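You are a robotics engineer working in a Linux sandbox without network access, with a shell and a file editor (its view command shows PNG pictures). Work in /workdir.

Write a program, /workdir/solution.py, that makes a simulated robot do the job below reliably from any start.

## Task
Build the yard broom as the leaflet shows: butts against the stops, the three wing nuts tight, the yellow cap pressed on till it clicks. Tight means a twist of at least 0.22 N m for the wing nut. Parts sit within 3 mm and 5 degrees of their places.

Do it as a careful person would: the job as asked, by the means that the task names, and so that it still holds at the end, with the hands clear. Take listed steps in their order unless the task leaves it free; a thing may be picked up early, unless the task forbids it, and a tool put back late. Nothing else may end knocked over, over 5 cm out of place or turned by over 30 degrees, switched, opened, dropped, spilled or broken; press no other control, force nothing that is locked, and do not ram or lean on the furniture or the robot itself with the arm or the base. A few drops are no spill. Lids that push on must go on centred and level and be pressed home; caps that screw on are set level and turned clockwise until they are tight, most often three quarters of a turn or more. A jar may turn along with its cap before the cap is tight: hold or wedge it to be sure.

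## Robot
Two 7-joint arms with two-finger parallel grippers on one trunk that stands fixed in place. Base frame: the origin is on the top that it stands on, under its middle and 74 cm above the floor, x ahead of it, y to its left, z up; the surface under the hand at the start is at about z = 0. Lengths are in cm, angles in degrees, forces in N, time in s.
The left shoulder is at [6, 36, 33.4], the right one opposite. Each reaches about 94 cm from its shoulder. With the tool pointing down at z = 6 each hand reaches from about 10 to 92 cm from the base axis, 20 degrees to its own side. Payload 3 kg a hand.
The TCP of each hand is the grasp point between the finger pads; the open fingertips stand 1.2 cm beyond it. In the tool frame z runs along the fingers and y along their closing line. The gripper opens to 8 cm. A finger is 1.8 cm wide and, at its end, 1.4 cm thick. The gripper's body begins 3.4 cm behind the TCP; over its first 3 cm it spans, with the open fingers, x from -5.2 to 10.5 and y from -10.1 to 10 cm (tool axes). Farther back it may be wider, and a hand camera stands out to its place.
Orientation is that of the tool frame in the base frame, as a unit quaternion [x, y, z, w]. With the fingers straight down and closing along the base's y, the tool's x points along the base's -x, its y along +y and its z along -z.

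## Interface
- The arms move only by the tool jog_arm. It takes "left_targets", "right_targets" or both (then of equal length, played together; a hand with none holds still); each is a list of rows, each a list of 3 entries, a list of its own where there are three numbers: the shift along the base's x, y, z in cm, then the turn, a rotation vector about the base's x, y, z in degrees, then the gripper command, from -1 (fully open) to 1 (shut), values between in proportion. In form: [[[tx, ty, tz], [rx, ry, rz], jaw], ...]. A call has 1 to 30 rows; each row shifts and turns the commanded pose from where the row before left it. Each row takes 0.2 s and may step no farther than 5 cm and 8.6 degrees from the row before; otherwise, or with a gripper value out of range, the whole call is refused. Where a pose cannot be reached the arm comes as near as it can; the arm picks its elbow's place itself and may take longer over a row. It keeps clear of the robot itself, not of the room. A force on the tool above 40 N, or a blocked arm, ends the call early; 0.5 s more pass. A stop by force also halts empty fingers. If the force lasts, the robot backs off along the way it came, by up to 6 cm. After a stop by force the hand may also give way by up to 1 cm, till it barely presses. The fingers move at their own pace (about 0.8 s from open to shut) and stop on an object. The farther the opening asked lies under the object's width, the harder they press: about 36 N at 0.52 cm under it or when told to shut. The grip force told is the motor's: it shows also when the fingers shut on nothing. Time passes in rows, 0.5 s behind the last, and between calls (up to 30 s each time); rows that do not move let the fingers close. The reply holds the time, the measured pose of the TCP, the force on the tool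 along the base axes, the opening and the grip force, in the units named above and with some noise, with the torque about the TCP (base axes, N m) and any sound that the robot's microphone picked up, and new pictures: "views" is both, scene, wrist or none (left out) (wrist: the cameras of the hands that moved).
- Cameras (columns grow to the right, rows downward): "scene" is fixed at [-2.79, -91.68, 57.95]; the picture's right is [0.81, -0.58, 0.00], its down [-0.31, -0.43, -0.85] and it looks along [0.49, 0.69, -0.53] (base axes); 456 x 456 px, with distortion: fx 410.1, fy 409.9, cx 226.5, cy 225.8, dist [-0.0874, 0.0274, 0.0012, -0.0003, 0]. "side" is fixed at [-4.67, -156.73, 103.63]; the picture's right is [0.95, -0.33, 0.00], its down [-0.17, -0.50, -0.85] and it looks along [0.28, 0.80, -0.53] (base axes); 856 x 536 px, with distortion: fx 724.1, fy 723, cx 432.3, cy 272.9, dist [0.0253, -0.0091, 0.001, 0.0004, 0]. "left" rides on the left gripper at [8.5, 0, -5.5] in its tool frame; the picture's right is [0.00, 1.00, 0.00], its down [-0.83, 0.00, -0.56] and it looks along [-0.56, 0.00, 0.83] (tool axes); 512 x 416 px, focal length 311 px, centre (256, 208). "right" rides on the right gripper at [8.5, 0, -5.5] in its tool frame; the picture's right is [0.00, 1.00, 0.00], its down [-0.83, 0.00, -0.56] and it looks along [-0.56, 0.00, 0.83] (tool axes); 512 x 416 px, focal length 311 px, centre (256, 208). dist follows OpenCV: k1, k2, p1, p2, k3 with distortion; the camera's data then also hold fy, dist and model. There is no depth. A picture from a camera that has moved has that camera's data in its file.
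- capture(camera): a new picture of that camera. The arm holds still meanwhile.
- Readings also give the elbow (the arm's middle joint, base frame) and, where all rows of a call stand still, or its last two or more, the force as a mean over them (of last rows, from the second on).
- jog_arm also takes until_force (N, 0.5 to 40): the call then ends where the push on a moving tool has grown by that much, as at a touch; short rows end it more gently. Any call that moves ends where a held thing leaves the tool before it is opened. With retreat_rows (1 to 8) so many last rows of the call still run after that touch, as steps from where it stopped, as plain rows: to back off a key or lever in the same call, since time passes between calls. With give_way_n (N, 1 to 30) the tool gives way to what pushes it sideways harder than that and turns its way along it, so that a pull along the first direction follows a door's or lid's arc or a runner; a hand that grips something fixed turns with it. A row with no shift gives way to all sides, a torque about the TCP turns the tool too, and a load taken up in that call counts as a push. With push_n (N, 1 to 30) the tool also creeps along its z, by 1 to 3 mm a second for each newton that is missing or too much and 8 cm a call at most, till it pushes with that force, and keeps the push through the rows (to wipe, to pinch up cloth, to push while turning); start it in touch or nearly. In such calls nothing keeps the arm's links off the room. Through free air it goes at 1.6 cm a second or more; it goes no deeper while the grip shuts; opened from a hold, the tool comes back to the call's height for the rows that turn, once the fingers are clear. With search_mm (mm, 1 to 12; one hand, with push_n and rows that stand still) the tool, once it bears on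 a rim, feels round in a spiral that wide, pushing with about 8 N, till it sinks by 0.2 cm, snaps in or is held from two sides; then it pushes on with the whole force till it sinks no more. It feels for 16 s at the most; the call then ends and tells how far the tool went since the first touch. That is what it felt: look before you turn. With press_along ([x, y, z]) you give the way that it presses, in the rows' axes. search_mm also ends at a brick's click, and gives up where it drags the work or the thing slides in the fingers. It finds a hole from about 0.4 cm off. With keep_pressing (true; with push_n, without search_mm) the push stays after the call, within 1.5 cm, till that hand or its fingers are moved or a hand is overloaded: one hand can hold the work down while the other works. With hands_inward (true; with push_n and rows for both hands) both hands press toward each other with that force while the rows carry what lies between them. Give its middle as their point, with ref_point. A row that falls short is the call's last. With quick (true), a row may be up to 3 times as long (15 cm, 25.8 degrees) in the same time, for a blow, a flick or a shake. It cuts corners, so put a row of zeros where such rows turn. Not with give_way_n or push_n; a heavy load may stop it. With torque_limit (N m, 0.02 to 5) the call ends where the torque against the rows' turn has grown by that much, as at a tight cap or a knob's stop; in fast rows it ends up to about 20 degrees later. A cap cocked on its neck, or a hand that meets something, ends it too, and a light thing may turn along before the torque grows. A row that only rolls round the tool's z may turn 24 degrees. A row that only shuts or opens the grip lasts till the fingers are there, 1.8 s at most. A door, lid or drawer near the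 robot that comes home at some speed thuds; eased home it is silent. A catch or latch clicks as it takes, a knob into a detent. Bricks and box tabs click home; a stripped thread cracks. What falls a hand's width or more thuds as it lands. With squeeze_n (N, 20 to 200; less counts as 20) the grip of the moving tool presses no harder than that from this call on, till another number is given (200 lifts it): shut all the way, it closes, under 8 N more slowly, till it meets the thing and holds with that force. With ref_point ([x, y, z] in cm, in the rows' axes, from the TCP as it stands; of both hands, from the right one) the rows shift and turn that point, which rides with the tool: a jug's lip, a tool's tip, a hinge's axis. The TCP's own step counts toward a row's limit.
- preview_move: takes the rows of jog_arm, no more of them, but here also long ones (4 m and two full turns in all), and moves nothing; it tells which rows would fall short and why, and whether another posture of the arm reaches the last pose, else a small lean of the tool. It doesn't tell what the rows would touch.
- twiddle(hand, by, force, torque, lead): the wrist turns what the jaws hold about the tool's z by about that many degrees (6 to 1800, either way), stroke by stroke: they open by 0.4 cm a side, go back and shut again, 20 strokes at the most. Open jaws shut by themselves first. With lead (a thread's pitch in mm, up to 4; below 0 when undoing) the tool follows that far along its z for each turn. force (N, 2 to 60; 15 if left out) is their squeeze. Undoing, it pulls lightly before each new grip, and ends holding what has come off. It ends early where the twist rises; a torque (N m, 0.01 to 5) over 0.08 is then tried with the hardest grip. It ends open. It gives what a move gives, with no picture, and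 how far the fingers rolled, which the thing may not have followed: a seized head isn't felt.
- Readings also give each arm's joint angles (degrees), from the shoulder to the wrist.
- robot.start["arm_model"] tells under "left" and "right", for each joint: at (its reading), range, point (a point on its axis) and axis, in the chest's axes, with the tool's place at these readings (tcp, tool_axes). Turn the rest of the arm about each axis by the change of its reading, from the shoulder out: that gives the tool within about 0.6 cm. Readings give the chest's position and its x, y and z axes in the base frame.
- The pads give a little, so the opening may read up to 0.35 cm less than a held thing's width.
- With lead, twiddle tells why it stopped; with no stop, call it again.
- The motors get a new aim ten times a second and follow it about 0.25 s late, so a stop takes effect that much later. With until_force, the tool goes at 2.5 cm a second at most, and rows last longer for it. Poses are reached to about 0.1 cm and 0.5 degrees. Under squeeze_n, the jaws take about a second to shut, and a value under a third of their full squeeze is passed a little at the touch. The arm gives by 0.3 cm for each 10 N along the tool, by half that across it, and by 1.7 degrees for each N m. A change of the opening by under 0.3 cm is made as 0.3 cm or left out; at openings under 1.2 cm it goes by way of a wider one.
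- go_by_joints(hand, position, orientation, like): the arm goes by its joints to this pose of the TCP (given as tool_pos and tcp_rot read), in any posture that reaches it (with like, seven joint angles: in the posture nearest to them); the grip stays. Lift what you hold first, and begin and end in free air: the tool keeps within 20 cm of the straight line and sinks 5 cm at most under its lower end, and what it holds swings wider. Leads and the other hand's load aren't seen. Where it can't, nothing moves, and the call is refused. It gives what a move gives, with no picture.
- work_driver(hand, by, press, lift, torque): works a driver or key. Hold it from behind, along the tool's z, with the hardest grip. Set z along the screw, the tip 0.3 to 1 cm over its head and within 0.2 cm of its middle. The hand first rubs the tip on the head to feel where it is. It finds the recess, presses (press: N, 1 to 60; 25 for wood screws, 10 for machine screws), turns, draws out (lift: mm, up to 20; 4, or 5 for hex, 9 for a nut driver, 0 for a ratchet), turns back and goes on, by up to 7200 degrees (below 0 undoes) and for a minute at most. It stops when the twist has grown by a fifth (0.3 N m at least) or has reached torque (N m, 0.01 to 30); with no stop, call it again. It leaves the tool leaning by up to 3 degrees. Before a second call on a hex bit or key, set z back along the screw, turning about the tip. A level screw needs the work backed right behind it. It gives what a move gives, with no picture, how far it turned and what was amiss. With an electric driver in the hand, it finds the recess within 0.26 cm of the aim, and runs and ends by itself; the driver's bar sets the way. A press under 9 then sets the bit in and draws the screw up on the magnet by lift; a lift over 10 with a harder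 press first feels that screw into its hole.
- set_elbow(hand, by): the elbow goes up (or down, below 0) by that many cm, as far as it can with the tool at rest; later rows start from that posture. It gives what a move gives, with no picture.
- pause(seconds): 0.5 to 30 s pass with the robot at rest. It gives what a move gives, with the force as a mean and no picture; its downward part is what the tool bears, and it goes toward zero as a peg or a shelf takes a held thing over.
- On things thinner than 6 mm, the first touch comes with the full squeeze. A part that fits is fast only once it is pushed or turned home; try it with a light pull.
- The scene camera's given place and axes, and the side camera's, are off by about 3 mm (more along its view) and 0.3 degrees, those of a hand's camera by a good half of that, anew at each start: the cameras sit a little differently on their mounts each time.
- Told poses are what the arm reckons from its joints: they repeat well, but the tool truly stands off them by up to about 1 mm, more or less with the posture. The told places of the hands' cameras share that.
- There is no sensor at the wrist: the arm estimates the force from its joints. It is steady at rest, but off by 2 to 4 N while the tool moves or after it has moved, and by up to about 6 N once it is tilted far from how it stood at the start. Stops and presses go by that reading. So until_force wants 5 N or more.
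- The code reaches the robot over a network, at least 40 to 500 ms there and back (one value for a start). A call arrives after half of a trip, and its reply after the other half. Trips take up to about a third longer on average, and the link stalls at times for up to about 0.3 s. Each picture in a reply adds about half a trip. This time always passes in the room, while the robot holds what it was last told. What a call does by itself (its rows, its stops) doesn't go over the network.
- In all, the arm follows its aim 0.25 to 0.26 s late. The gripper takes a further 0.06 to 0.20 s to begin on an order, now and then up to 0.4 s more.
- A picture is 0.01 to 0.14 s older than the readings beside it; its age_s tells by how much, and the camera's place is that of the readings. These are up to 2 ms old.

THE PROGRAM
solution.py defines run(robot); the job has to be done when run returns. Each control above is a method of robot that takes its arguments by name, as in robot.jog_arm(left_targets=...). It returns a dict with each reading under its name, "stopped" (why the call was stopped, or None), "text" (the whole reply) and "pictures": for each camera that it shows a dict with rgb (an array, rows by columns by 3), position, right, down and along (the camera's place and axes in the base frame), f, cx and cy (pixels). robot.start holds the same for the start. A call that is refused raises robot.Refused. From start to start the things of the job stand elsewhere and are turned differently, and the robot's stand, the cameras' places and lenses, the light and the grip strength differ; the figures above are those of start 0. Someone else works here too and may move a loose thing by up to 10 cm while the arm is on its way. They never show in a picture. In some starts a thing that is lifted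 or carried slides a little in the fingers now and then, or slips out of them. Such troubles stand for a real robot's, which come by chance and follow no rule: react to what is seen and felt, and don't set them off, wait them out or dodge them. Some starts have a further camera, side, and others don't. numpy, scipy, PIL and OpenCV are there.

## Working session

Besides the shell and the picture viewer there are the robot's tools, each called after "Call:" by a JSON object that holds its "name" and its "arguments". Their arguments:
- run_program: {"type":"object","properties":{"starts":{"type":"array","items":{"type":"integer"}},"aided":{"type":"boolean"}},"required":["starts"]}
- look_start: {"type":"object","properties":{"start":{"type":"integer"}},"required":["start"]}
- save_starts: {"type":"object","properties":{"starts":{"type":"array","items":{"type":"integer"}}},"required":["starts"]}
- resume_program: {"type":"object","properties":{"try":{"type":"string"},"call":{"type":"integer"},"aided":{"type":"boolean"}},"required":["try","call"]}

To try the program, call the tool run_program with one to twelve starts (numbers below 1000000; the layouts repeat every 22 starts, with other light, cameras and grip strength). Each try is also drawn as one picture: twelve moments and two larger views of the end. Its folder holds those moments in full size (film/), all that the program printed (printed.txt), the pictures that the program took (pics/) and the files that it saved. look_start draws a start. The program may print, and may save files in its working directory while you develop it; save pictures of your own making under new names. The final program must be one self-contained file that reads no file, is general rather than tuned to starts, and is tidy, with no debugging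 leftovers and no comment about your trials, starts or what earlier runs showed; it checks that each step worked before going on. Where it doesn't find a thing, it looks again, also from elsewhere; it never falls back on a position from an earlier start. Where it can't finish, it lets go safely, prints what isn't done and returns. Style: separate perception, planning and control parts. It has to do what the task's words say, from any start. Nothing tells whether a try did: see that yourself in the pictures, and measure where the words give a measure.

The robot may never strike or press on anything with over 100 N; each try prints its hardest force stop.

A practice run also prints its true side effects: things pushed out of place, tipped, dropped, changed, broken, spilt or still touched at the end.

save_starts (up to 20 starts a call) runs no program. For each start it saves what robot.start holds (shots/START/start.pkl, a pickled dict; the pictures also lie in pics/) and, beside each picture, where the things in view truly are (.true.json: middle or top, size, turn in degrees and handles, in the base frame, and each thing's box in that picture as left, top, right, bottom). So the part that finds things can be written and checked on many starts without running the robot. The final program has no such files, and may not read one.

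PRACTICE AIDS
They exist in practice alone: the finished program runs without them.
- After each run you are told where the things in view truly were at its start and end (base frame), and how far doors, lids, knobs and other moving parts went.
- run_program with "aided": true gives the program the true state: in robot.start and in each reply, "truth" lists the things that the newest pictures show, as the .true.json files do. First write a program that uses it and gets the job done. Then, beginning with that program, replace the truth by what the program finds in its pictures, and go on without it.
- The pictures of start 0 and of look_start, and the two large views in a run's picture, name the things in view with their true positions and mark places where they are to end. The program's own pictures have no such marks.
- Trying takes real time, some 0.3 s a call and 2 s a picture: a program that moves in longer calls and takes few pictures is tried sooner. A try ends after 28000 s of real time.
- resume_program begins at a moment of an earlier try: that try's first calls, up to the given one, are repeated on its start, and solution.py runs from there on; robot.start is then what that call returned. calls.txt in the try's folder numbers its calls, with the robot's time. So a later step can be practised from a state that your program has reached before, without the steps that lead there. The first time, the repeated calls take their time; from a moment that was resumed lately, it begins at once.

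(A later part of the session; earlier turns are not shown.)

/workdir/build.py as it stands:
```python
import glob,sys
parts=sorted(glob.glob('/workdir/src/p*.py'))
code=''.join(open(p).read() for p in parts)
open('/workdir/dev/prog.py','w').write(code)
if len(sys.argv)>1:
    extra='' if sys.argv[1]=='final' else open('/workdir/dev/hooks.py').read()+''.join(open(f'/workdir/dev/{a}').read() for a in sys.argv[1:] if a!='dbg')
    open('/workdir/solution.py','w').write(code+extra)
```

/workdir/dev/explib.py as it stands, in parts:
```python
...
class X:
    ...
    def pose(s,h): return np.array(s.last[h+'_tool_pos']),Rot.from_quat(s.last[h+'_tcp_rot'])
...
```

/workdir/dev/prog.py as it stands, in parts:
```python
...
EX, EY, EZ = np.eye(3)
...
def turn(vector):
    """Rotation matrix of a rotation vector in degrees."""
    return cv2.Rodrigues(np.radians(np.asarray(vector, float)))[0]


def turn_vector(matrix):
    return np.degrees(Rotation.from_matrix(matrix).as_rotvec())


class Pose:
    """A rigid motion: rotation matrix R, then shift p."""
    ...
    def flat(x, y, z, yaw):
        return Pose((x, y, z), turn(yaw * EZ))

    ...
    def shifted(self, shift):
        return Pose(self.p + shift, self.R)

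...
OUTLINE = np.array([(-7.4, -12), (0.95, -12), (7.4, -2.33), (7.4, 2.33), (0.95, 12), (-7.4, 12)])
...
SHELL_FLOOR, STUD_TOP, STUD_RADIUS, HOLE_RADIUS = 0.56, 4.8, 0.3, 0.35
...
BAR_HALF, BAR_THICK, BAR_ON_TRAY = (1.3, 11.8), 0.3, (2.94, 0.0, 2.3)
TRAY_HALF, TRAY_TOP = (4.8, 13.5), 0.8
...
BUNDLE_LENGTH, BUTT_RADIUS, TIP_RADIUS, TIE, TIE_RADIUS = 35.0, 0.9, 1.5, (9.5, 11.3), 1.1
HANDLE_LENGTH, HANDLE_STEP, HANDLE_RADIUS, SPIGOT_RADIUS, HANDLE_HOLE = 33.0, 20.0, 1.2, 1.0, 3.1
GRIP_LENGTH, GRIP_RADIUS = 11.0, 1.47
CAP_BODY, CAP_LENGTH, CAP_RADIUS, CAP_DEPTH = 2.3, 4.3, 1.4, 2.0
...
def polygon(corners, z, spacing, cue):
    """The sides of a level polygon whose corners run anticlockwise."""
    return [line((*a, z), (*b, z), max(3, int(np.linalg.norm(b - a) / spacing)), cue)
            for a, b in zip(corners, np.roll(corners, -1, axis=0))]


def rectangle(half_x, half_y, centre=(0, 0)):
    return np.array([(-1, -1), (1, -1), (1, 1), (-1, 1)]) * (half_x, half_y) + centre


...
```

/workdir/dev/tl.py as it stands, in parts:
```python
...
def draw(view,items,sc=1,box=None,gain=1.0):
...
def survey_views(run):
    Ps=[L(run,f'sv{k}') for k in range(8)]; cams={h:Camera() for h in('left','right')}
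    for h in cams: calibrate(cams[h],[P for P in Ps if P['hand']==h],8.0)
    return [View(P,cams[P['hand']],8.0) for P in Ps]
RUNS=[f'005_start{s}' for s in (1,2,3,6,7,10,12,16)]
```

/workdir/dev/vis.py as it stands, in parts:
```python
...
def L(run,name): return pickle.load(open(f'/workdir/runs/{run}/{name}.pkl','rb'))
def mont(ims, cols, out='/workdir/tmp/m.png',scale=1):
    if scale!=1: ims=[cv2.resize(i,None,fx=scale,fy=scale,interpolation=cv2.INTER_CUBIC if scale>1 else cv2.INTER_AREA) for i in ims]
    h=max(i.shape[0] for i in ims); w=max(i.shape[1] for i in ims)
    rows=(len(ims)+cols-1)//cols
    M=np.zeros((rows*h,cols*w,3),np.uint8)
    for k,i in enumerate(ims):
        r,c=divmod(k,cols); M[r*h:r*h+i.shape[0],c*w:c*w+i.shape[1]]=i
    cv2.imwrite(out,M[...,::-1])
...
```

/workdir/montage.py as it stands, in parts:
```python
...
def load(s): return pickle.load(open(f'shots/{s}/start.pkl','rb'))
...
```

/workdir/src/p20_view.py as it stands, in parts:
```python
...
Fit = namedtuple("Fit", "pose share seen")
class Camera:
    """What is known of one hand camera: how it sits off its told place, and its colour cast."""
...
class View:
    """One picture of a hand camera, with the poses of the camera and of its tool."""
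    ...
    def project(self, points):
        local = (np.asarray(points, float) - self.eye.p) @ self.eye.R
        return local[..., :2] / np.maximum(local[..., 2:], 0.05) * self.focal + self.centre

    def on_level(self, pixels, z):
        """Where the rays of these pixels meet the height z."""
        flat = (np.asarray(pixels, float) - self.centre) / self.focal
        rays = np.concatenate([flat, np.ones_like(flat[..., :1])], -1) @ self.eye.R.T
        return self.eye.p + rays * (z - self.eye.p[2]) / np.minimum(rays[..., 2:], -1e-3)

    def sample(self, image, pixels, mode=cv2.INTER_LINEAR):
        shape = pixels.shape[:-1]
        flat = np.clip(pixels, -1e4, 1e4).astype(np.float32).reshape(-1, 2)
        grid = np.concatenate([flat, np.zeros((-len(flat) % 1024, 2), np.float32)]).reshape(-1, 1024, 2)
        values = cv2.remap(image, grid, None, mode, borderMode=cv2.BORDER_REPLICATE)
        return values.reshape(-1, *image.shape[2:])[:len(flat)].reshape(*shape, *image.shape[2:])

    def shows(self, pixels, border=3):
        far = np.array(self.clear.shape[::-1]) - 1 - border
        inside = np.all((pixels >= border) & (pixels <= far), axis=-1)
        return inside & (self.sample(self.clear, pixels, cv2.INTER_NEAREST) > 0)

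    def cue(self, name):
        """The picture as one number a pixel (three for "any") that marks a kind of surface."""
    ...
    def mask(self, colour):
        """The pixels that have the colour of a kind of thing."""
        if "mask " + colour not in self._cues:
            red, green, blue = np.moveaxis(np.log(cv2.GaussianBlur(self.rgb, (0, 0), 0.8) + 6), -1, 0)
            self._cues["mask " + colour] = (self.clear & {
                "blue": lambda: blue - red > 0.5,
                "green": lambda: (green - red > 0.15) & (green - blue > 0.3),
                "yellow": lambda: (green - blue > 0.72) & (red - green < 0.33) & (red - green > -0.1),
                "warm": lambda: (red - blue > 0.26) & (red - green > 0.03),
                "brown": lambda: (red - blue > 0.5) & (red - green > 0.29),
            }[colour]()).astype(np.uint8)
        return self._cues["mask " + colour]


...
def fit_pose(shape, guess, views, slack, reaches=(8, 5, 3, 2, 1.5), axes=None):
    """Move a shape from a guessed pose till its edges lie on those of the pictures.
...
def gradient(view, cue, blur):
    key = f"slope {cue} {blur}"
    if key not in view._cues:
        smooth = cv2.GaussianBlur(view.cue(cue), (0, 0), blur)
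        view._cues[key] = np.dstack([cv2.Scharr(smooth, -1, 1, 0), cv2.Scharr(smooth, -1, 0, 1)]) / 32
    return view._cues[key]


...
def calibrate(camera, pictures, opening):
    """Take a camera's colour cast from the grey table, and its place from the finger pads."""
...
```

View /workdir/tmp/m.png

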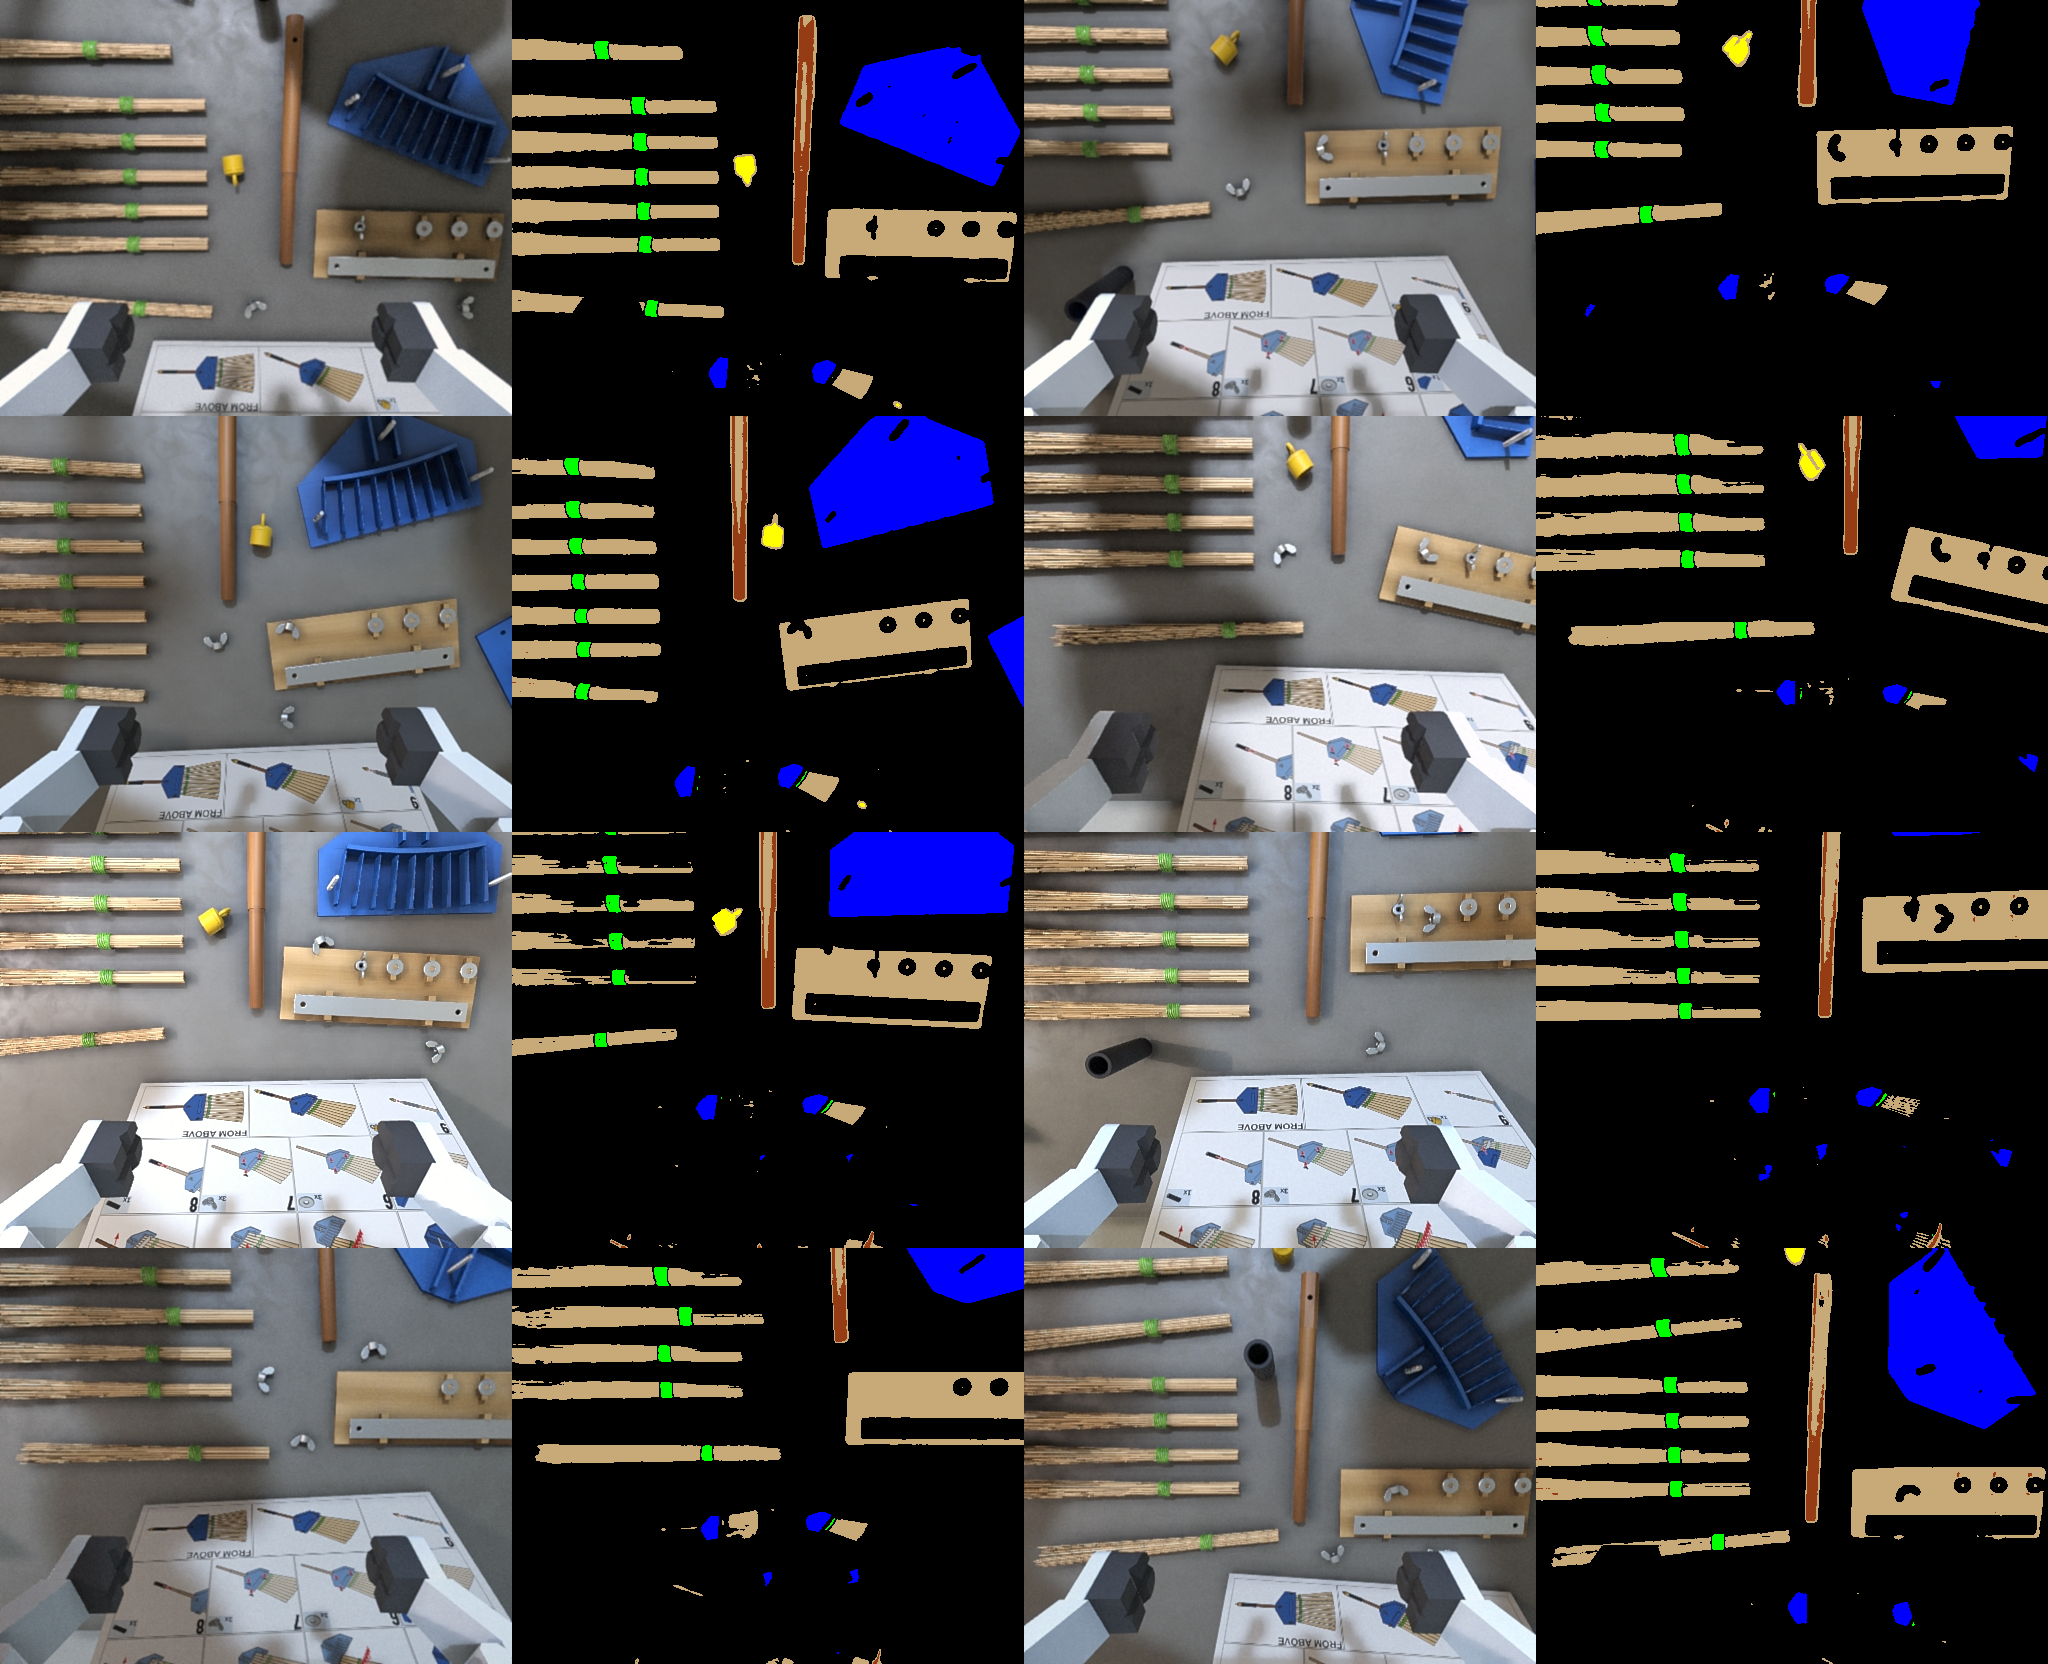

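```bash
cd /workdir && python3 - <<'E'
s=open('src/p20_view.py').read()
s=s.replace('''(red - blue > 0.26) & (red - green > 0.03)''','''(red - blue > 0.17) & (red - green > 0.02)''')
s=s.replace('''                "brown": lambda: (red - blue > 0.5) & (red - green > 0.29),
''','''                "brown": lambda: (red - blue > 0.42) & (red - green > 0.23),
                "black": lambda: (np.abs(red - blue) < 0.5) & (green < np.percentile(green, 70) - 0.75),
''')
open('src/p20_view.py','w').write(s)
E
cat > src/p30_find.py <<'E'


TABLE = np.array([(-8.0, -80.0), (88.0, 100.0)])
ON_TABLE = (1.0, 1.0, 0.02, 0.0, 0.0, 4.0)


class TopView:
    """Pictures laid together as if seen from straight above, true at the height z."""

    def __init__(self, views, z, step=0.4):
        corners = np.vstack([view.on_level([(0, 0), (511, 0), (0, 415), (511, 415)], z) for view in views])
        low, high = np.clip([corners[:, :2].min(0), corners[:, :2].max(0)], *TABLE)
        xs, ys = (np.arange(a, b + 2 * step, step) for a, b in zip(low, high))
        self.views, self.step = views, step
        self.points = np.stack(np.meshgrid(xs, ys, [z]), -1)[:, :, 0]
        self.pixels = [view.project(self.points) for view in views]
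        self.shown = np.array([view.shows(pixels) for view, pixels in zip(views, self.pixels)])

    def mean(self, image_of):
        """Per cell, the mean over the views that show it; zero where none does."""
        values = [view.sample(np.float32(image_of(view)), pixels) for view, pixels in zip(self.views, self.pixels)]
        return np.float32((values * self.shown).sum(0) / np.maximum(self.shown.sum(0), 1))

    def evidence(self, colour):
        return self.mean(lambda view: 2.0 * view.mask(colour) - 1)

    def peaks(self, scores, least, apart):
        """The cells with the highest scores, best first, none closer to another than apart."""
        scores, found = scores.copy(), []
        while scores.max() > least and len(found) < 16:
            cell = np.unravel_index(np.argmax(scores), scores.shape)
            found.append(cell)
            scores[np.linalg.norm(self.points - self.points[cell], axis=-1) < apart] = -1
        return found

    def matches(self, stencil, yaws, least, apart):
        """Poses where a stencil fits: a list of (colour, polygon that has it, polygon round it that has not)."""
        size = int(max(np.linalg.norm(outer, axis=1).max() for _, _, outer in stencil) / self.step) + 1
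        maps = [self.evidence(colour) for colour, _, _ in stencil]
        best, best_yaw = np.full((2, *maps[0].shape), -1.0)
        for yaw in yaws:
            scores = 0
            for evidence, (_, *polygons) in zip(maps, stencil):
                inner, outer = (cv2.fillPoly(np.zeros((2 * size + 1,) * 2, np.float32),
                                             [np.int32(16 * (p @ turn(yaw * EZ)[:2, :2].T / self.step + size))],
                                             1.0, shift=4) for p in polygons)
                ring = outer * (1 - inner)
                kernel = (inner / inner.sum() - ring / ring.sum()) / (2 * len(stencil))
                scores = scores + cv2.filter2D(evidence, -1, kernel, borderType=cv2.BORDER_CONSTANT)
            best_yaw[scores > best] = yaw
            best = np.maximum(best, scores)
        return [Pose(self.points[cell], turn(best_yaw[cell] * EZ)) for cell in self.peaks(best, least, apart)]


def best_fit(shape, guesses, views, slack, **options):
    return max((fit_pose(shape, guess, views, slack, **options) for guess in guesses), key=lambda fit: fit.share)


def half_turned(pose, length=0.0):
    """The pose end for end, of a thing that reaches this far along its x."""
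    return pose @ Pose.flat(length, 0, 0, 180)


def relief(pose, views):
    """How much the picture varies where a shell has its ribs."""
    spots = pose([(x, y, 1.2) for x in np.arange(-6.6, -1, 0.4) for y in np.arange(6.6, 9, 0.1)] * np.array([[[1, 1, 1]], [[1, -1, 1]]]))
    slopes = []
    for view in views:
        pixels = view.project(spots)
        slope = np.linalg.norm(view.sample(gradient(view, "light", 1.0), pixels), axis=-1)
        slopes.extend((slope / view.sample(view.cue("light"), pixels))[view.shows(pixels)])
    return float(np.median(slopes)) if slopes else 0.0


def find_plates(views):
    """The blue plates in view, each with its relief."""
    stencil = [("blue", OUTLINE * 0.97, OUTLINE * (1.3, 1.2))]
    guesses = TopView(views, SHELL_FLOOR).matches(stencil, range(0, 360, 6), 0.5, 14)
    outline = lambda eye: polygon(OUTLINE, SHELL_FLOOR, 0.6, "blue")
    poses = [fit_pose(outline, pose.shifted(-SHELL_FLOOR * EZ), views, ON_TABLE).pose for pose in guesses]
    return [(pose, relief(pose, views)) for pose in poses]


def find_trays(views):
    stencil = [("warm", rectangle(4.6, 13.3), rectangle(6.0, 14.7))]
    found = []
    top = TopView(views, TRAY_TOP)
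    for guess in top.matches(stencil, range(0, 180, 4), 0.45, 14):
        fit = fit_pose(tray_shape, guess.shifted(-TRAY_TOP * EZ), views, ON_TABLE)
        bars = [fit_pose(bar_shape, pose @ Pose(BAR_ON_TRAY), views, ON_TABLE) for pose in (fit.pose, half_turned(fit.pose))]
        found.append(Fit(fit.pose if bars[0].share > bars[1].share else half_turned(fit.pose), fit.share, max(b.share for b in bars)))
    return found


def find_bundles(views):
    tie = np.mean(TIE)
    body = np.array([(0, -0.8), (11, -0.8), (35, -1.3), (35, 1.3), (11, 0.8), (0, 0.8)]) - (tie, 0)
    stencil = [("green", rectangle(0.7, 0.8), rectangle(2.0, 1.0)),
               ("warm", body, rectangle(19.0, 2.0, (BUNDLE_LENGTH / 2 - tie, 0)))]
    guesses = TopView(views, 1.4).matches(stencil, range(0, 360, 3), 0.5, 2.0)
    rest = Pose((-tie, 0, BUTT_RADIUS - 1.4), turn(-1.0 * EY))
    return [fit_pose(bundle_shape, guess @ rest, views, (1.0, 0.5, 0.02, 0, 0, 2.0)) for guess in guesses]


def find_handles(views):
    stencil = [("brown", rectangle(16.3, 0.9), rectangle(18.0, 2.6))]
    guesses = [guess @ Pose(-HANDLE_LENGTH / 2 * EX)
               for guess in TopView(views, HANDLE_RADIUS).matches(stencil, range(0, 180, 3), 0.4, 14)]
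    return [best_fit(handle_shape, (guess, half_turned(guess, HANDLE_LENGTH)), views, ON_TABLE) for guess in guesses]


def standing(point):
    """The pose of a grip or cap that stands on its mouth."""
    return Pose(point, turn(-90 * EY))


def find_grips(views):
    layers = [TopView(views, z) for z in (1.5, 4.0, 6.5, 9.5)]
    top, fits = layers[0], []
    for layer in layers[1:]:
        layer.points = top.points + (layer.points[0, 0, 2] - 1.5) * EZ
        layer.pixels = [view.project(layer.points) for view in views]
        layer.shown = np.array([view.shows(pixels) for view, pixels in zip(views, layer.pixels)])
    dark = sum(layer.evidence("black") for layer in layers) / len(layers)
    scores = cv2.blur(dark, (5, 5)) - cv2.blur(dark, (17, 17))
    for cell in top.peaks(scores, 0.5, 3.0)[:6]:
        fits.append(fit_pose(grip_shape, standing(top.points[cell] * (1, 1, 0)), views, (0.02, 1, 1, 0, 0, 0)))
    stencil = [("black", rectangle(5.3, 1.2), rectangle(7.0, 3.0))]
    for guess in top.matches(stencil, range(0, 180, 6), 0.5, 6)[:3]:
        fits.append(fit_pose(grip_shape, guess @ Pose(-GRIP_LENGTH / 2 * EX), views, ON_TABLE))
    return fits


def find_caps(views):
    top, fits = TopView(views, CAP_RADIUS, 0.25), []
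    for cell in top.peaks(cv2.blur(top.evidence("yellow"), (9, 9)), 0.3, 5.0):
        middle = top.points[cell]
        lying = [Pose(middle, turn(yaw * EZ)) @ Pose(-1.4 * EX) for yaw in range(0, 360, 30)]
        fits.append(max(best_fit(cap_shape, lying, views, (0.5, 0.5, 0.02, 0, 0, 15), reaches=(5, 3, 2, 1.5)),
                        fit_pose(cap_shape, standing(middle * (1, 1, 0)), views, (0.02, 0.5, 0.5, 0, 0, 0)),
                        key=lambda fit: fit.share))
    return fits
E
python3 build.py; cat > tmp/c.py <<'E'
import sys; sys.path.insert(0,'/workdir/dev')
from tl import *
f=lambda p:f'({p.p[0]:.1f},{p.p[1]:.1f},{p.p[2]:.1f} y{p.yaw:.0f} t{p.R[2,0]:.1f})'
for run in RUNS:
    V=survey_views(run); print('==',run)
    t=time.time()
    print(' plates',[(f(p),round(r,3)) for p,r in find_plates(V)],round(time.time()-t,1))
    for fn in (find_trays,find_bundles,find_handles,find_grips,find_caps):
        t=time.time(); r=fn(V)
        print(' ',fn.__name__[5:],' '.join(f'{f(x.pose)}{x.share:.2f}/{x.seen:.2g}' for x in r),round(time.time()-t,1))
E
python3 tmp/c.py
```

```text
== 005_start1
 plates [('(55.2,74.4,0.0 y-69 t0.0)', 0.007), ('(31.5,47.1,0.0 y158 t0.0)', 0.066)] 0.3
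  trays (47.8,45.3,0.0 y-1 t0.0)0.30/0.4 (32.8,-7.8,0.0 y1 t0.0)0.29/0.48 (49.3,-7.8,0.0 y178 t0.0)0.34/0.4 0.4
  bundles (17.5,15.2,0.9 y-107 t0.0)0.68/2.5e+02 (31.5,16.5,0.9 y-90 t0.0)0.63/3.6e+02 (24.6,12.2,0.9 y-91 t0.0)0.64/3.2e+02 (50.8,16.5,0.9 y-90 t0.0)0.67/4.6e+02 (36.4,16.5,0.9 y-90 t0.0)0.59/5.1e+02 (61.1,16.8,0.9 y-94 t0.0)0.59/2.9e+02 (41.2,16.5,0.9 y-90 t0.0)0.56/5e+02 (46.0,16.5,0.9 y-91 t0.0)0.61/4.8e+02 1.0
  handles (20.6,28.6,1.2 y-2 t0.0)0.84/6.8e+02 (68.5,26.7,1.2 y177 t0.0)0.33/6.7e+02 (40.6,27.9,1.2 y178 t0.0)0.45/6.7e+02 0.4
  grips (16.6,24.4,0.0 y0 t1.0)0.89/2.2e+02 (45.1,-26.1,0.0 y0 t1.0)0.33/79 (70.5,51.3,-0.0 y0 t1.0)0.16/1.2e+02 (33.1,-11.0,0.0 y0 t1.0)0.30/1.3e+02 (80.6,52.1,-0.0 y0 t1.0)0.20/1.4e+02 (15.0,35.1,-0.0 y0 t1.0)0.15/1.6e+02 (39.0,-9.6,1.5 y91 t0.0)0.40/2.9e+02 (43.9,-13.2,1.5 y91 t0.0)0.43/2.4e+02 (34.4,-13.8,1.5 y94 t0.0)0.44/2.2e+02 0.6
  caps (38.5,20.0,1.4 y8 t0.0)0.65/2.6e+02 0.3
== 005_start2
 plates [('(63.0,56.6,0.0 y99 t0.0)', 0.012), ('(31.9,28.1,0.0 y-100 t0.0)', 0.055)] 0.3
  trays (50.8,28.5,-0.0 y2 t0.0)0.25/0.49 (49.3,-28.3,0.0 y178 t0.0)0.22/0.45 0.4
  bundles (31.9,-3.6,0.9 y-91 t0.0)0.59/2.4e+02 (26.8,-3.6,0.9 y-90 t0.0)0.58/2.1e+02 (51.0,-4.3,0.9 y-91 t0.0)0.78/3.3e+02 (36.4,-3.6,0.9 y-90 t0.0)0.60/4.1e+02 (46.2,-3.7,0.9 y-91 t0.0)0.75/3.4e+02 (8.5,3.6,0.9 y-67 t0.0)0.58/2.4e+02 (41.3,-3.6,0.9 y-91 t0.0)0.66/3.7e+02 (59.0,0.9,0.9 y-85 t0.0)0.73/2.8e+02 1.1
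  handles (12.1,13.5,1.2 y-1 t0.0)0.66/5.8e+02 (58.9,13.2,1.2 y-180 t0.0)0.25/6.3e+02 (32.1,13.1,1.2 y179 t0.0)0.37/4.2e+02 0.4
  grips (79.6,37.4,-0.0 y0 t1.0)0.39/72 (69.3,-12.4,0.0 y0 t1.0)0.89/1.2e+02 (71.5,-12.3,-0.0 y0 t1.0)0.39/92 (76.9,37.5,0.0 y0 t1.0)0.49/72 (58.5,-27.0,-0.0 y0 t1.0)0.26/93 (43.9,-34.9,-0.0 y0 t1.0)0.28/72 (67.9,-12.3,1.5 y-1 t0.0)0.53/95 (77.3,37.2,1.5 y12 t0.0)0.46/94 (29.5,71.9,1.5 y4 t0.0)0.12/1.4e+02 0.6
  caps (39.2,2.9,1.4 y137 t0.0)0.79/2.2e+02 0.3
== 005_start3
 plates [('(55.1,66.2,0.0 y121 t0.0)', 0.011), ('(26.2,39.4,-0.0 y-165 t0.0)', 0.061)] 0.3
  trays (47.0,37.2,0.0 y7 t0.0)0.28/0.39 (32.7,-17.9,0.0 y1 t0.0)0.28/0.58 (38.6,1.9,-0.0 y-90 t0.0)0.22/0.27 0.4
  bundles (31.6,6.6,0.9 y-90 t0.0)0.68/3e+02 (36.4,6.6,0.9 y-90 t0.0)0.65/4.2e+02 (17.0,11.8,0.9 y-91 t0.0)0.62/2.4e+02 (50.6,6.7,0.9 y-89 t0.0)0.56/3.4e+02 (26.5,6.9,0.9 y-93 t0.0)0.71/2.9e+02 (41.2,6.6,0.9 y-90 t0.0)0.64/3.6e+02 (45.8,6.6,0.9 y-89 t0.0)0.67/3.4e+02 (57.6,6.0,0.9 y-94 t0.0)0.71/3.4e+02 1.1
  handles (10.5,18.3,1.2 y-0 t0.0)0.78/6.4e+02 (24.5,18.2,1.2 y1 t0.0)0.25/7.3e+02 (30.4,18.2,1.2 y179 t0.0)0.44/4.7e+02 0.4
  grips (63.1,-1.8,0.0 y0 t1.0)1.00/72 (80.0,45.8,0.0 y0 t1.0)0.53/90 (71.3,45.4,0.0 y0 t1.0)0.29/1.1e+02 (81.3,45.8,-0.0 y0 t1.0)0.54/87 (77.8,45.7,0.0 y0 t1.0)0.37/90 (66.1,45.2,-0.0 y0 t1.0)0.24/1.4e+02 (76.5,44.9,1.5 y11 t0.0)0.38/1.2e+02 (65.0,45.1,1.5 y3 t0.0)0.26/1.3e+02 (69.0,-3.3,1.5 y166 t0.0)0.33/1e+02 0.5
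  caps (33.8,23.0,1.4 y-10 t0.0)0.70/2.3e+02 0.3
== 005_start6
 plates [('(54.7,32.1,0.0 y-89 t0.0)', 0.01), ('(25.6,5.3,0.0 y-89 t0.0)', 0.063)] 0.3
  trays (50.8,8.9,0.0 y-12 t0.0)0.27/0.53 (48.4,-47.7,-0.0 y9 t0.0)0.15/0.49 (28.2,-48.5,0.0 y-179 t0.0)0.37/0.68 0.4
  bundles (50.8,-23.5,0.9 y-91 t0.0)0.69/4.8e+02 (60.3,-16.7,0.9 y-89 t0.0)0.69/3.3e+02 (24.6,-24.0,0.9 y-87 t0.0)0.62/2.7e+02 (46.0,-23.5,0.9 y-90 t0.0)0.62/4.9e+02 (36.3,-23.5,0.9 y-90 t0.0)0.65/5.4e+02 (41.2,-23.5,0.9 y-90 t0.0)0.64/5.2e+02 (15.9,-20.6,0.9 y-86 t0.0)0.61/2.9e+02 (31.5,-23.5,0.9 y-90 t0.0)0.63/2.8e+02 1.1
  handles (17.1,-12.4,1.2 y1 t0.0)0.88/6.2e+02 (63.2,-12.6,1.2 y179 t0.0)0.34/6.9e+02 (37.2,-12.2,1.2 y-179 t0.0)0.42/5.4e+02 0.4
  grips (27.8,-17.7,0.0 y0 t1.0)0.69/2.2e+02 (28.4,-49.9,-0.0 y0 t1.0)0.49/1.2e+02 (28.1,-45.4,0.0 y0 t1.0)0.34/1.4e+02 (15.5,38.1,-0.0 y0 t1.0)0.20/94 (45.9,-67.7,-0.0 y0 t1.0)0.23/60 (27.8,-40.0,0.0 y0 t1.0)0.23/1.4e+02 (43.8,-45.8,1.5 y91 t0.0)0.59/2.4e+02 (33.6,-43.2,1.5 y89 t0.0)0.48/2.3e+02 (44.9,-74.5,1.5 y90 t0.0)0.36/85 0.6
  caps (39.8,-16.6,1.4 y-144 t0.0)0.79/2.6e+02 0.3
== 005_start7
 plates [('(35.0,16.8,-0.0 y-179 t0.0)', 0.05), ('(51.2,42.7,0.0 y-87 t0.0)', 0.009)] 0.3
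  trays (48.8,13.8,0.0 y-2 t0.0)0.26/0.49 0.3
  bundles (31.6,-13.6,0.9 y-90 t0.0)0.80/2.7e+02 (50.9,-13.5,0.9 y-90 t0.0)0.79/4.3e+02 (41.3,-13.5,0.9 y-90 t0.0)0.75/4.6e+02 (46.0,-13.6,0.9 y-89 t0.0)0.79/4.4e+02 (36.5,-13.5,0.9 y-90 t0.0)0.80/5.1e+02 (23.8,-11.6,0.9 y-88 t0.0)0.87/2.8e+02 (58.7,-16.8,0.9 y-85 t0.0)0.85/3.3e+02 (19.2,-9.7,0.9 y-92 t0.0)0.86/2.9e+02 1.0
  handles (22.1,-3.6,1.2 y0 t0.0)0.72/6.5e+02 (69.2,-4.0,1.2 y179 t0.0)0.29/6.8e+02 (42.1,-3.6,1.2 y180 t0.0)0.38/6.2e+02 0.5
  grips (10.6,-11.6,-0.0 y0 t1.0)0.77/2.1e+02 (45.0,-42.2,0.0 y0 t1.0)0.36/99 (52.9,62.1,1.5 y1 t0.0)0.38/72 (44.3,-47.0,1.5 y92 t0.0)0.55/1.5e+02 0.5
  caps (44.3,-10.6,1.4 y121 t0.0)0.88/2.2e+02 0.3
== 005_start10
 plates [('(60.2,44.4,0.0 y23 t0.0)', 0.007), ('(25.2,13.3,-0.0 y35 t0.0)', 0.032)] 0.3
  trays (54.4,-37.6,0.0 y179 t0.0)0.37/0.6 (28.0,-37.7,-0.0 y-0 t0.0)0.30/0.67 (42.2,14.0,-0.0 y1 t0.0)0.21/0.41 0.5
  bundles (31.8,-13.5,0.9 y-90 t0.0)0.76/2.7e+02 (26.8,-13.5,0.9 y-90 t0.0)0.82/2.6e+02 (21.9,-13.4,0.9 y-93 t0.0)0.83/2.6e+02 (36.5,-13.5,0.9 y-90 t0.0)0.76/5.1e+02 (50.9,-13.5,0.9 y-90 t0.0)0.78/4.6e+02 (46.1,-13.5,0.9 y-90 t0.0)0.70/4.7e+02 (41.2,-13.5,0.9 y-90 t0.0)0.73/4.9e+02 (55.6,-13.5,0.9 y-90 t0.0)0.75/4.7e+02 1.2
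  handles (23.4,-4.0,1.2 y-1 t0.0)0.86/6.2e+02 (37.4,-4.4,1.2 y0 t0.0)0.30/6.8e+02 (43.3,-4.5,1.2 y179 t0.0)0.48/6.4e+02 0.5
  grips (61.1,-29.4,0.0 y0 t1.0)1.00/1.6e+02 (7.1,0.9,-0.0 y0 t1.0)0.21/1.4e+02 (44.2,-52.9,0.0 y0 t1.0)0.36/72 (81.0,21.4,-0.0 y0 t1.0)0.29/1.2e+02 (53.3,62.4,1.5 y0 t0.0)0.32/72 (39.3,-47.7,1.5 y91 t0.0)0.61/2.3e+02 (47.0,62.1,1.5 y1 t0.0)0.31/1.1e+02 0.5
  caps (29.2,-8.8,1.4 y-137 t0.0)0.89/1.3e+02 0.3
== 005_start12
 plates [('(33.9,35.4,0.0 y94 t0.0)', 0.009), ('(31.6,6.5,0.0 y-19 t0.0)', 0.045)] 0.3
  trays (50.7,4.6,0.0 y0 t0.0)0.25/0.42 (49.5,-48.0,0.0 y179 t0.0)0.31/0.51 (28.3,-48.9,-0.0 y-178 t0.0)0.32/0.7 0.5
  bundles (31.6,-23.6,0.9 y-90 t0.0)0.73/2.9e+02 (26.6,-24.8,0.9 y-91 t0.0)0.73/2.7e+02 (21.0,-27.7,0.9 y-96 t0.0)0.74/2.5e+02 (50.9,-23.5,0.9 y-90 t0.0)0.65/4.8e+02 (46.1,-23.6,0.9 y-90 t0.0)0.65/4.9e+02 (59.7,-18.3,0.9 y-90 t0.0)0.66/4.3e+02 (36.4,-23.6,0.9 y-90 t0.0)0.64/5.5e+02 (41.1,-20.6,0.9 y-89 t0.0)0.63/5.4e+02 1.2
  handles (11.5,-13.0,1.2 y5 t0.0)0.86/6.1e+02 (25.3,-12.0,1.2 y6 t0.0)0.29/7.1e+02 0.4
  grips (5.9,-15.3,0.0 y0 t1.0)0.94/1.5e+02 (80.0,8.2,-0.0 y0 t1.0)0.32/1.2e+02 (14.9,38.9,-0.0 y0 t1.0)0.17/84 (6.7,0.1,0.0 y0 t1.0)0.17/1.3e+02 (44.4,-62.6,-0.0 y0 t1.0)0.32/72 (11.2,42.5,0.0 y0 t1.0)0.31/52 (56.3,51.5,1.5 y0 t0.0)0.38/72 (44.1,-45.2,1.5 y92 t0.0)0.53/2.4e+02 0.5
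  caps (30.7,-19.3,-0.0 y0 t1.0)0.82/1.3e+02 0.3
== 005_start16
 plates [('(32.3,43.2,0.0 y-54 t0.0)', 0.046), ('(55.1,77.1,0.0 y-109 t0.0)', 0.006)] 0.3
  trays (50.3,44.5,0.0 y-1 t0.0)0.24/0.5 (33.3,-7.6,0.0 y-178 t0.0)0.28/0.62 (49.5,-7.6,0.0 y178 t0.0)0.30/0.5 0.4
  bundles (21.0,15.8,0.9 y-87 t0.0)0.61/3.6e+02 (50.9,16.6,0.9 y-89 t0.0)0.66/4.7e+02 (28.0,16.0,0.9 y-84 t0.0)0.68/3.7e+02 (46.0,16.6,0.9 y-89 t0.0)0.63/4.9e+02 (36.4,16.6,0.9 y-89 t0.0)0.64/5.2e+02 (41.3,16.6,0.9 y-89 t0.0)0.72/5.2e+02 (57.8,22.3,0.9 y-85 t0.0)0.58/4.2e+02 (11.0,17.7,0.9 y-86 t0.0)0.60/2.7e+02 1.1
  handles (22.5,26.5,1.2 y-2 t0.0)0.79/6.9e+02 (69.3,24.1,1.2 y177 t0.0)0.31/6.4e+02 (42.5,25.7,1.2 y178 t0.0)0.42/6.7e+02 0.4
  grips (34.4,20.3,0.0 y0 t1.0)0.69/3.3e+02 (71.6,57.8,-0.0 y0 t1.0)0.21/1.4e+02 (80.6,67.4,-0.0 y0 t1.0)0.11/72 (44.3,-23.6,0.0 y0 t1.0)0.33/69 (74.2,66.2,-0.0 y0 t1.0)0.01/87 (69.3,58.1,0.0 y0 t1.0)0.18/1.5e+02 (44.3,-16.8,1.5 y91 t0.0)0.59/2.1e+02 (39.4,-13.1,1.5 y92 t0.0)0.54/2.6e+02 0.5
  caps (19.2,23.0,0.0 y0 t1.0)0.80/1.5e+02 0.3
```

```bash
cd /workdir && cat > tmp/d.py <<'E'
import sys; sys.path.insert(0,'/workdir/dev')
from tl import *
def specks(view):
    g=cv2.GaussianBlur(np.log(view.cue('light')+15),(0,0),1.0)
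    dx,dy=cv2.Scharr(g,-1,1,0)/32,cv2.Scharr(g,-1,0,1)/32
    col=sum(view.mask(c) for c in('blue','green','yellow','black'))>0
    ok=cv2.erode(np.uint8(~col)&view.clear,np.ones((5,5),np.uint8)).astype(np.float32)
    ok*=cv2.dilate(1-view.mask('warm'),np.ones((3,3),np.uint8))
    a,b,c=(cv2.GaussianBlur(x*ok,(0,0),6) for x in(dx*dx,dx*dy,dy*dy))
    return np.sqrt(np.maximum((a+c)/2-np.hypot((a-c)/2,b),0))
ims=[]
for run in RUNS:
    V=survey_views(run)
    T=TopView(V,1.0,0.25)
    m=T.mean(specks); g=T.mean(lambda v:v.cue('light'))
    y0={1:-1,2:-21,3:-11,6:-41,7:-31,10:-31,12:-41,16:-1}[int(run.split('start')[1])]
    sel=(T.points[:,0,1]>y0+12)&(T.points[:,0,1]<y0+66); sx=(T.points[0,:,0]>20)&(T.points[0,:,0]<72)
    ims+=[np.dstack([np.clip(g,0,255)]*3)[sel][:,sx].astype(np.uint8),cv2.applyColorMap(np.clip(m*255/0.03,0,255).astype(np.uint8),cv2.COLORMAP_JET)[sel][:,sx][...,::-1]]
mont(ims,4,scale=1.5)
E
python3 tmp/d.py
```

```text
(no output)
```

View /workdir/tmp/m.png

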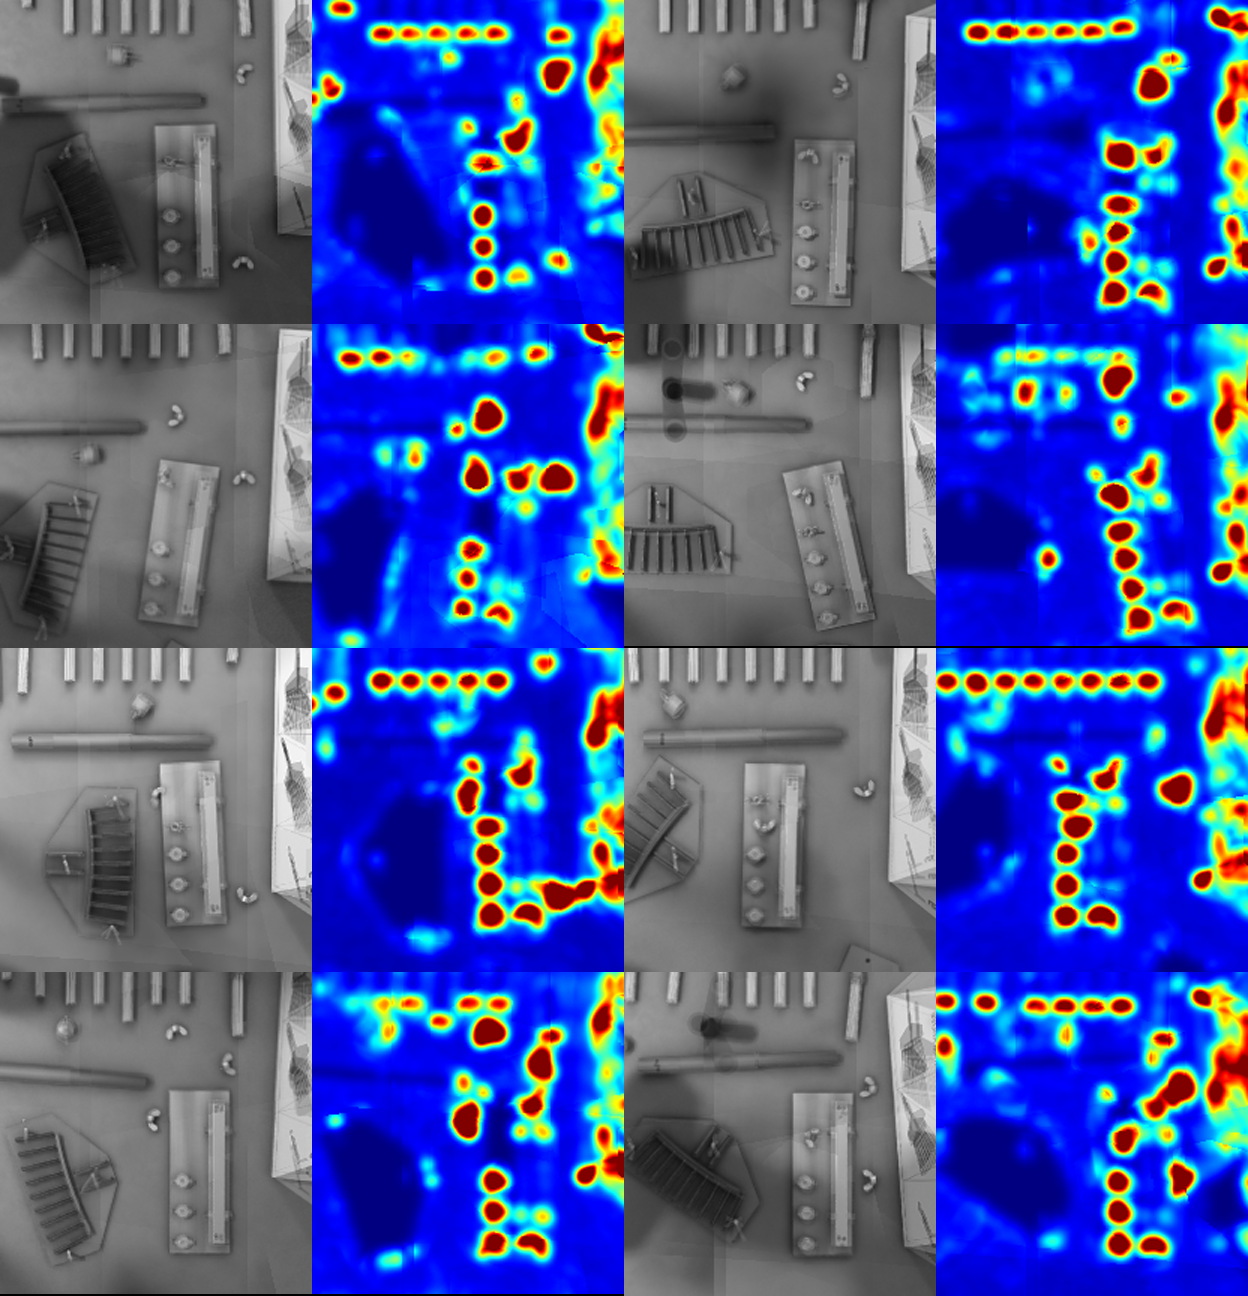

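```bash
cd /workdir && cat >> dev/tl.py <<'E'
f=lambda p:f'({p.p[0]:.2f},{p.p[1]:.2f},{p.p[2]:.2f} y{p.yaw:.1f} t{np.degrees(np.arcsin(p.R[2,0])):.1f},{np.degrees(np.arcsin(np.clip(p.R[2,1],-1,1))):.1f})'
_c={}
def closeup(name,run='004_start0'):
    P=L(run,name); h=P['hand']
    if (run,h) not in _c:
        c=Camera(); calibrate(c,[pickle.load(open(f'/workdir/shots/{run.split("start")[1]}/start.pkl','rb'))['pictures'][h]],8.0); _c[run,h]=c
    return View(P,_c[run,h],P['width'])
E
cat > tmp/e.py <<'E'
import sys; sys.path.insert(0,'/workdir/dev')
from tl import *
ims=[]
for n in ('nutup','nutup2','nutly','nutly2'):
    v=closeup(n); c=v.on_level((256,170),1.0); print(n,c,v.eye.p,turn_vector(v.tool.R))
    ims.append(draw(v,[],3,(176,90,336,250)))
mont(ims,4)
E
python3 tmp/e.py; grep -n "nut" runs/004_start0/solution.py
```

```text
nutup [52.44  -3.739  1.   ] [47.682 -3.78  16.301] [  -0.143 -169.948   -0.157]
nutup2 [52.465 -4.307  1.   ] [49.83   2.651 15.311] [103.052 147.247   0.226]
nutly [45.282 17.243  1.   ] [43.329 17.15  16.065] [   0.193 -160.064   -0.335]
nutly2 [45.279 17.155  1.   ] [42.831 23.711 14.491] [103.203 147.263   0.145]
23:    x.look('left',[52,-4,1.8],15,0,-10,f'nutup')
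24:    x.look('left',[52,-4,1.8],15,-70,0,f'nutup2')
25:    x.look('left',[45,17,1],15,-70,0,f'nutly2')
26:    x.look('left',[45,17,1],15,0,-20,f'nutly')
```

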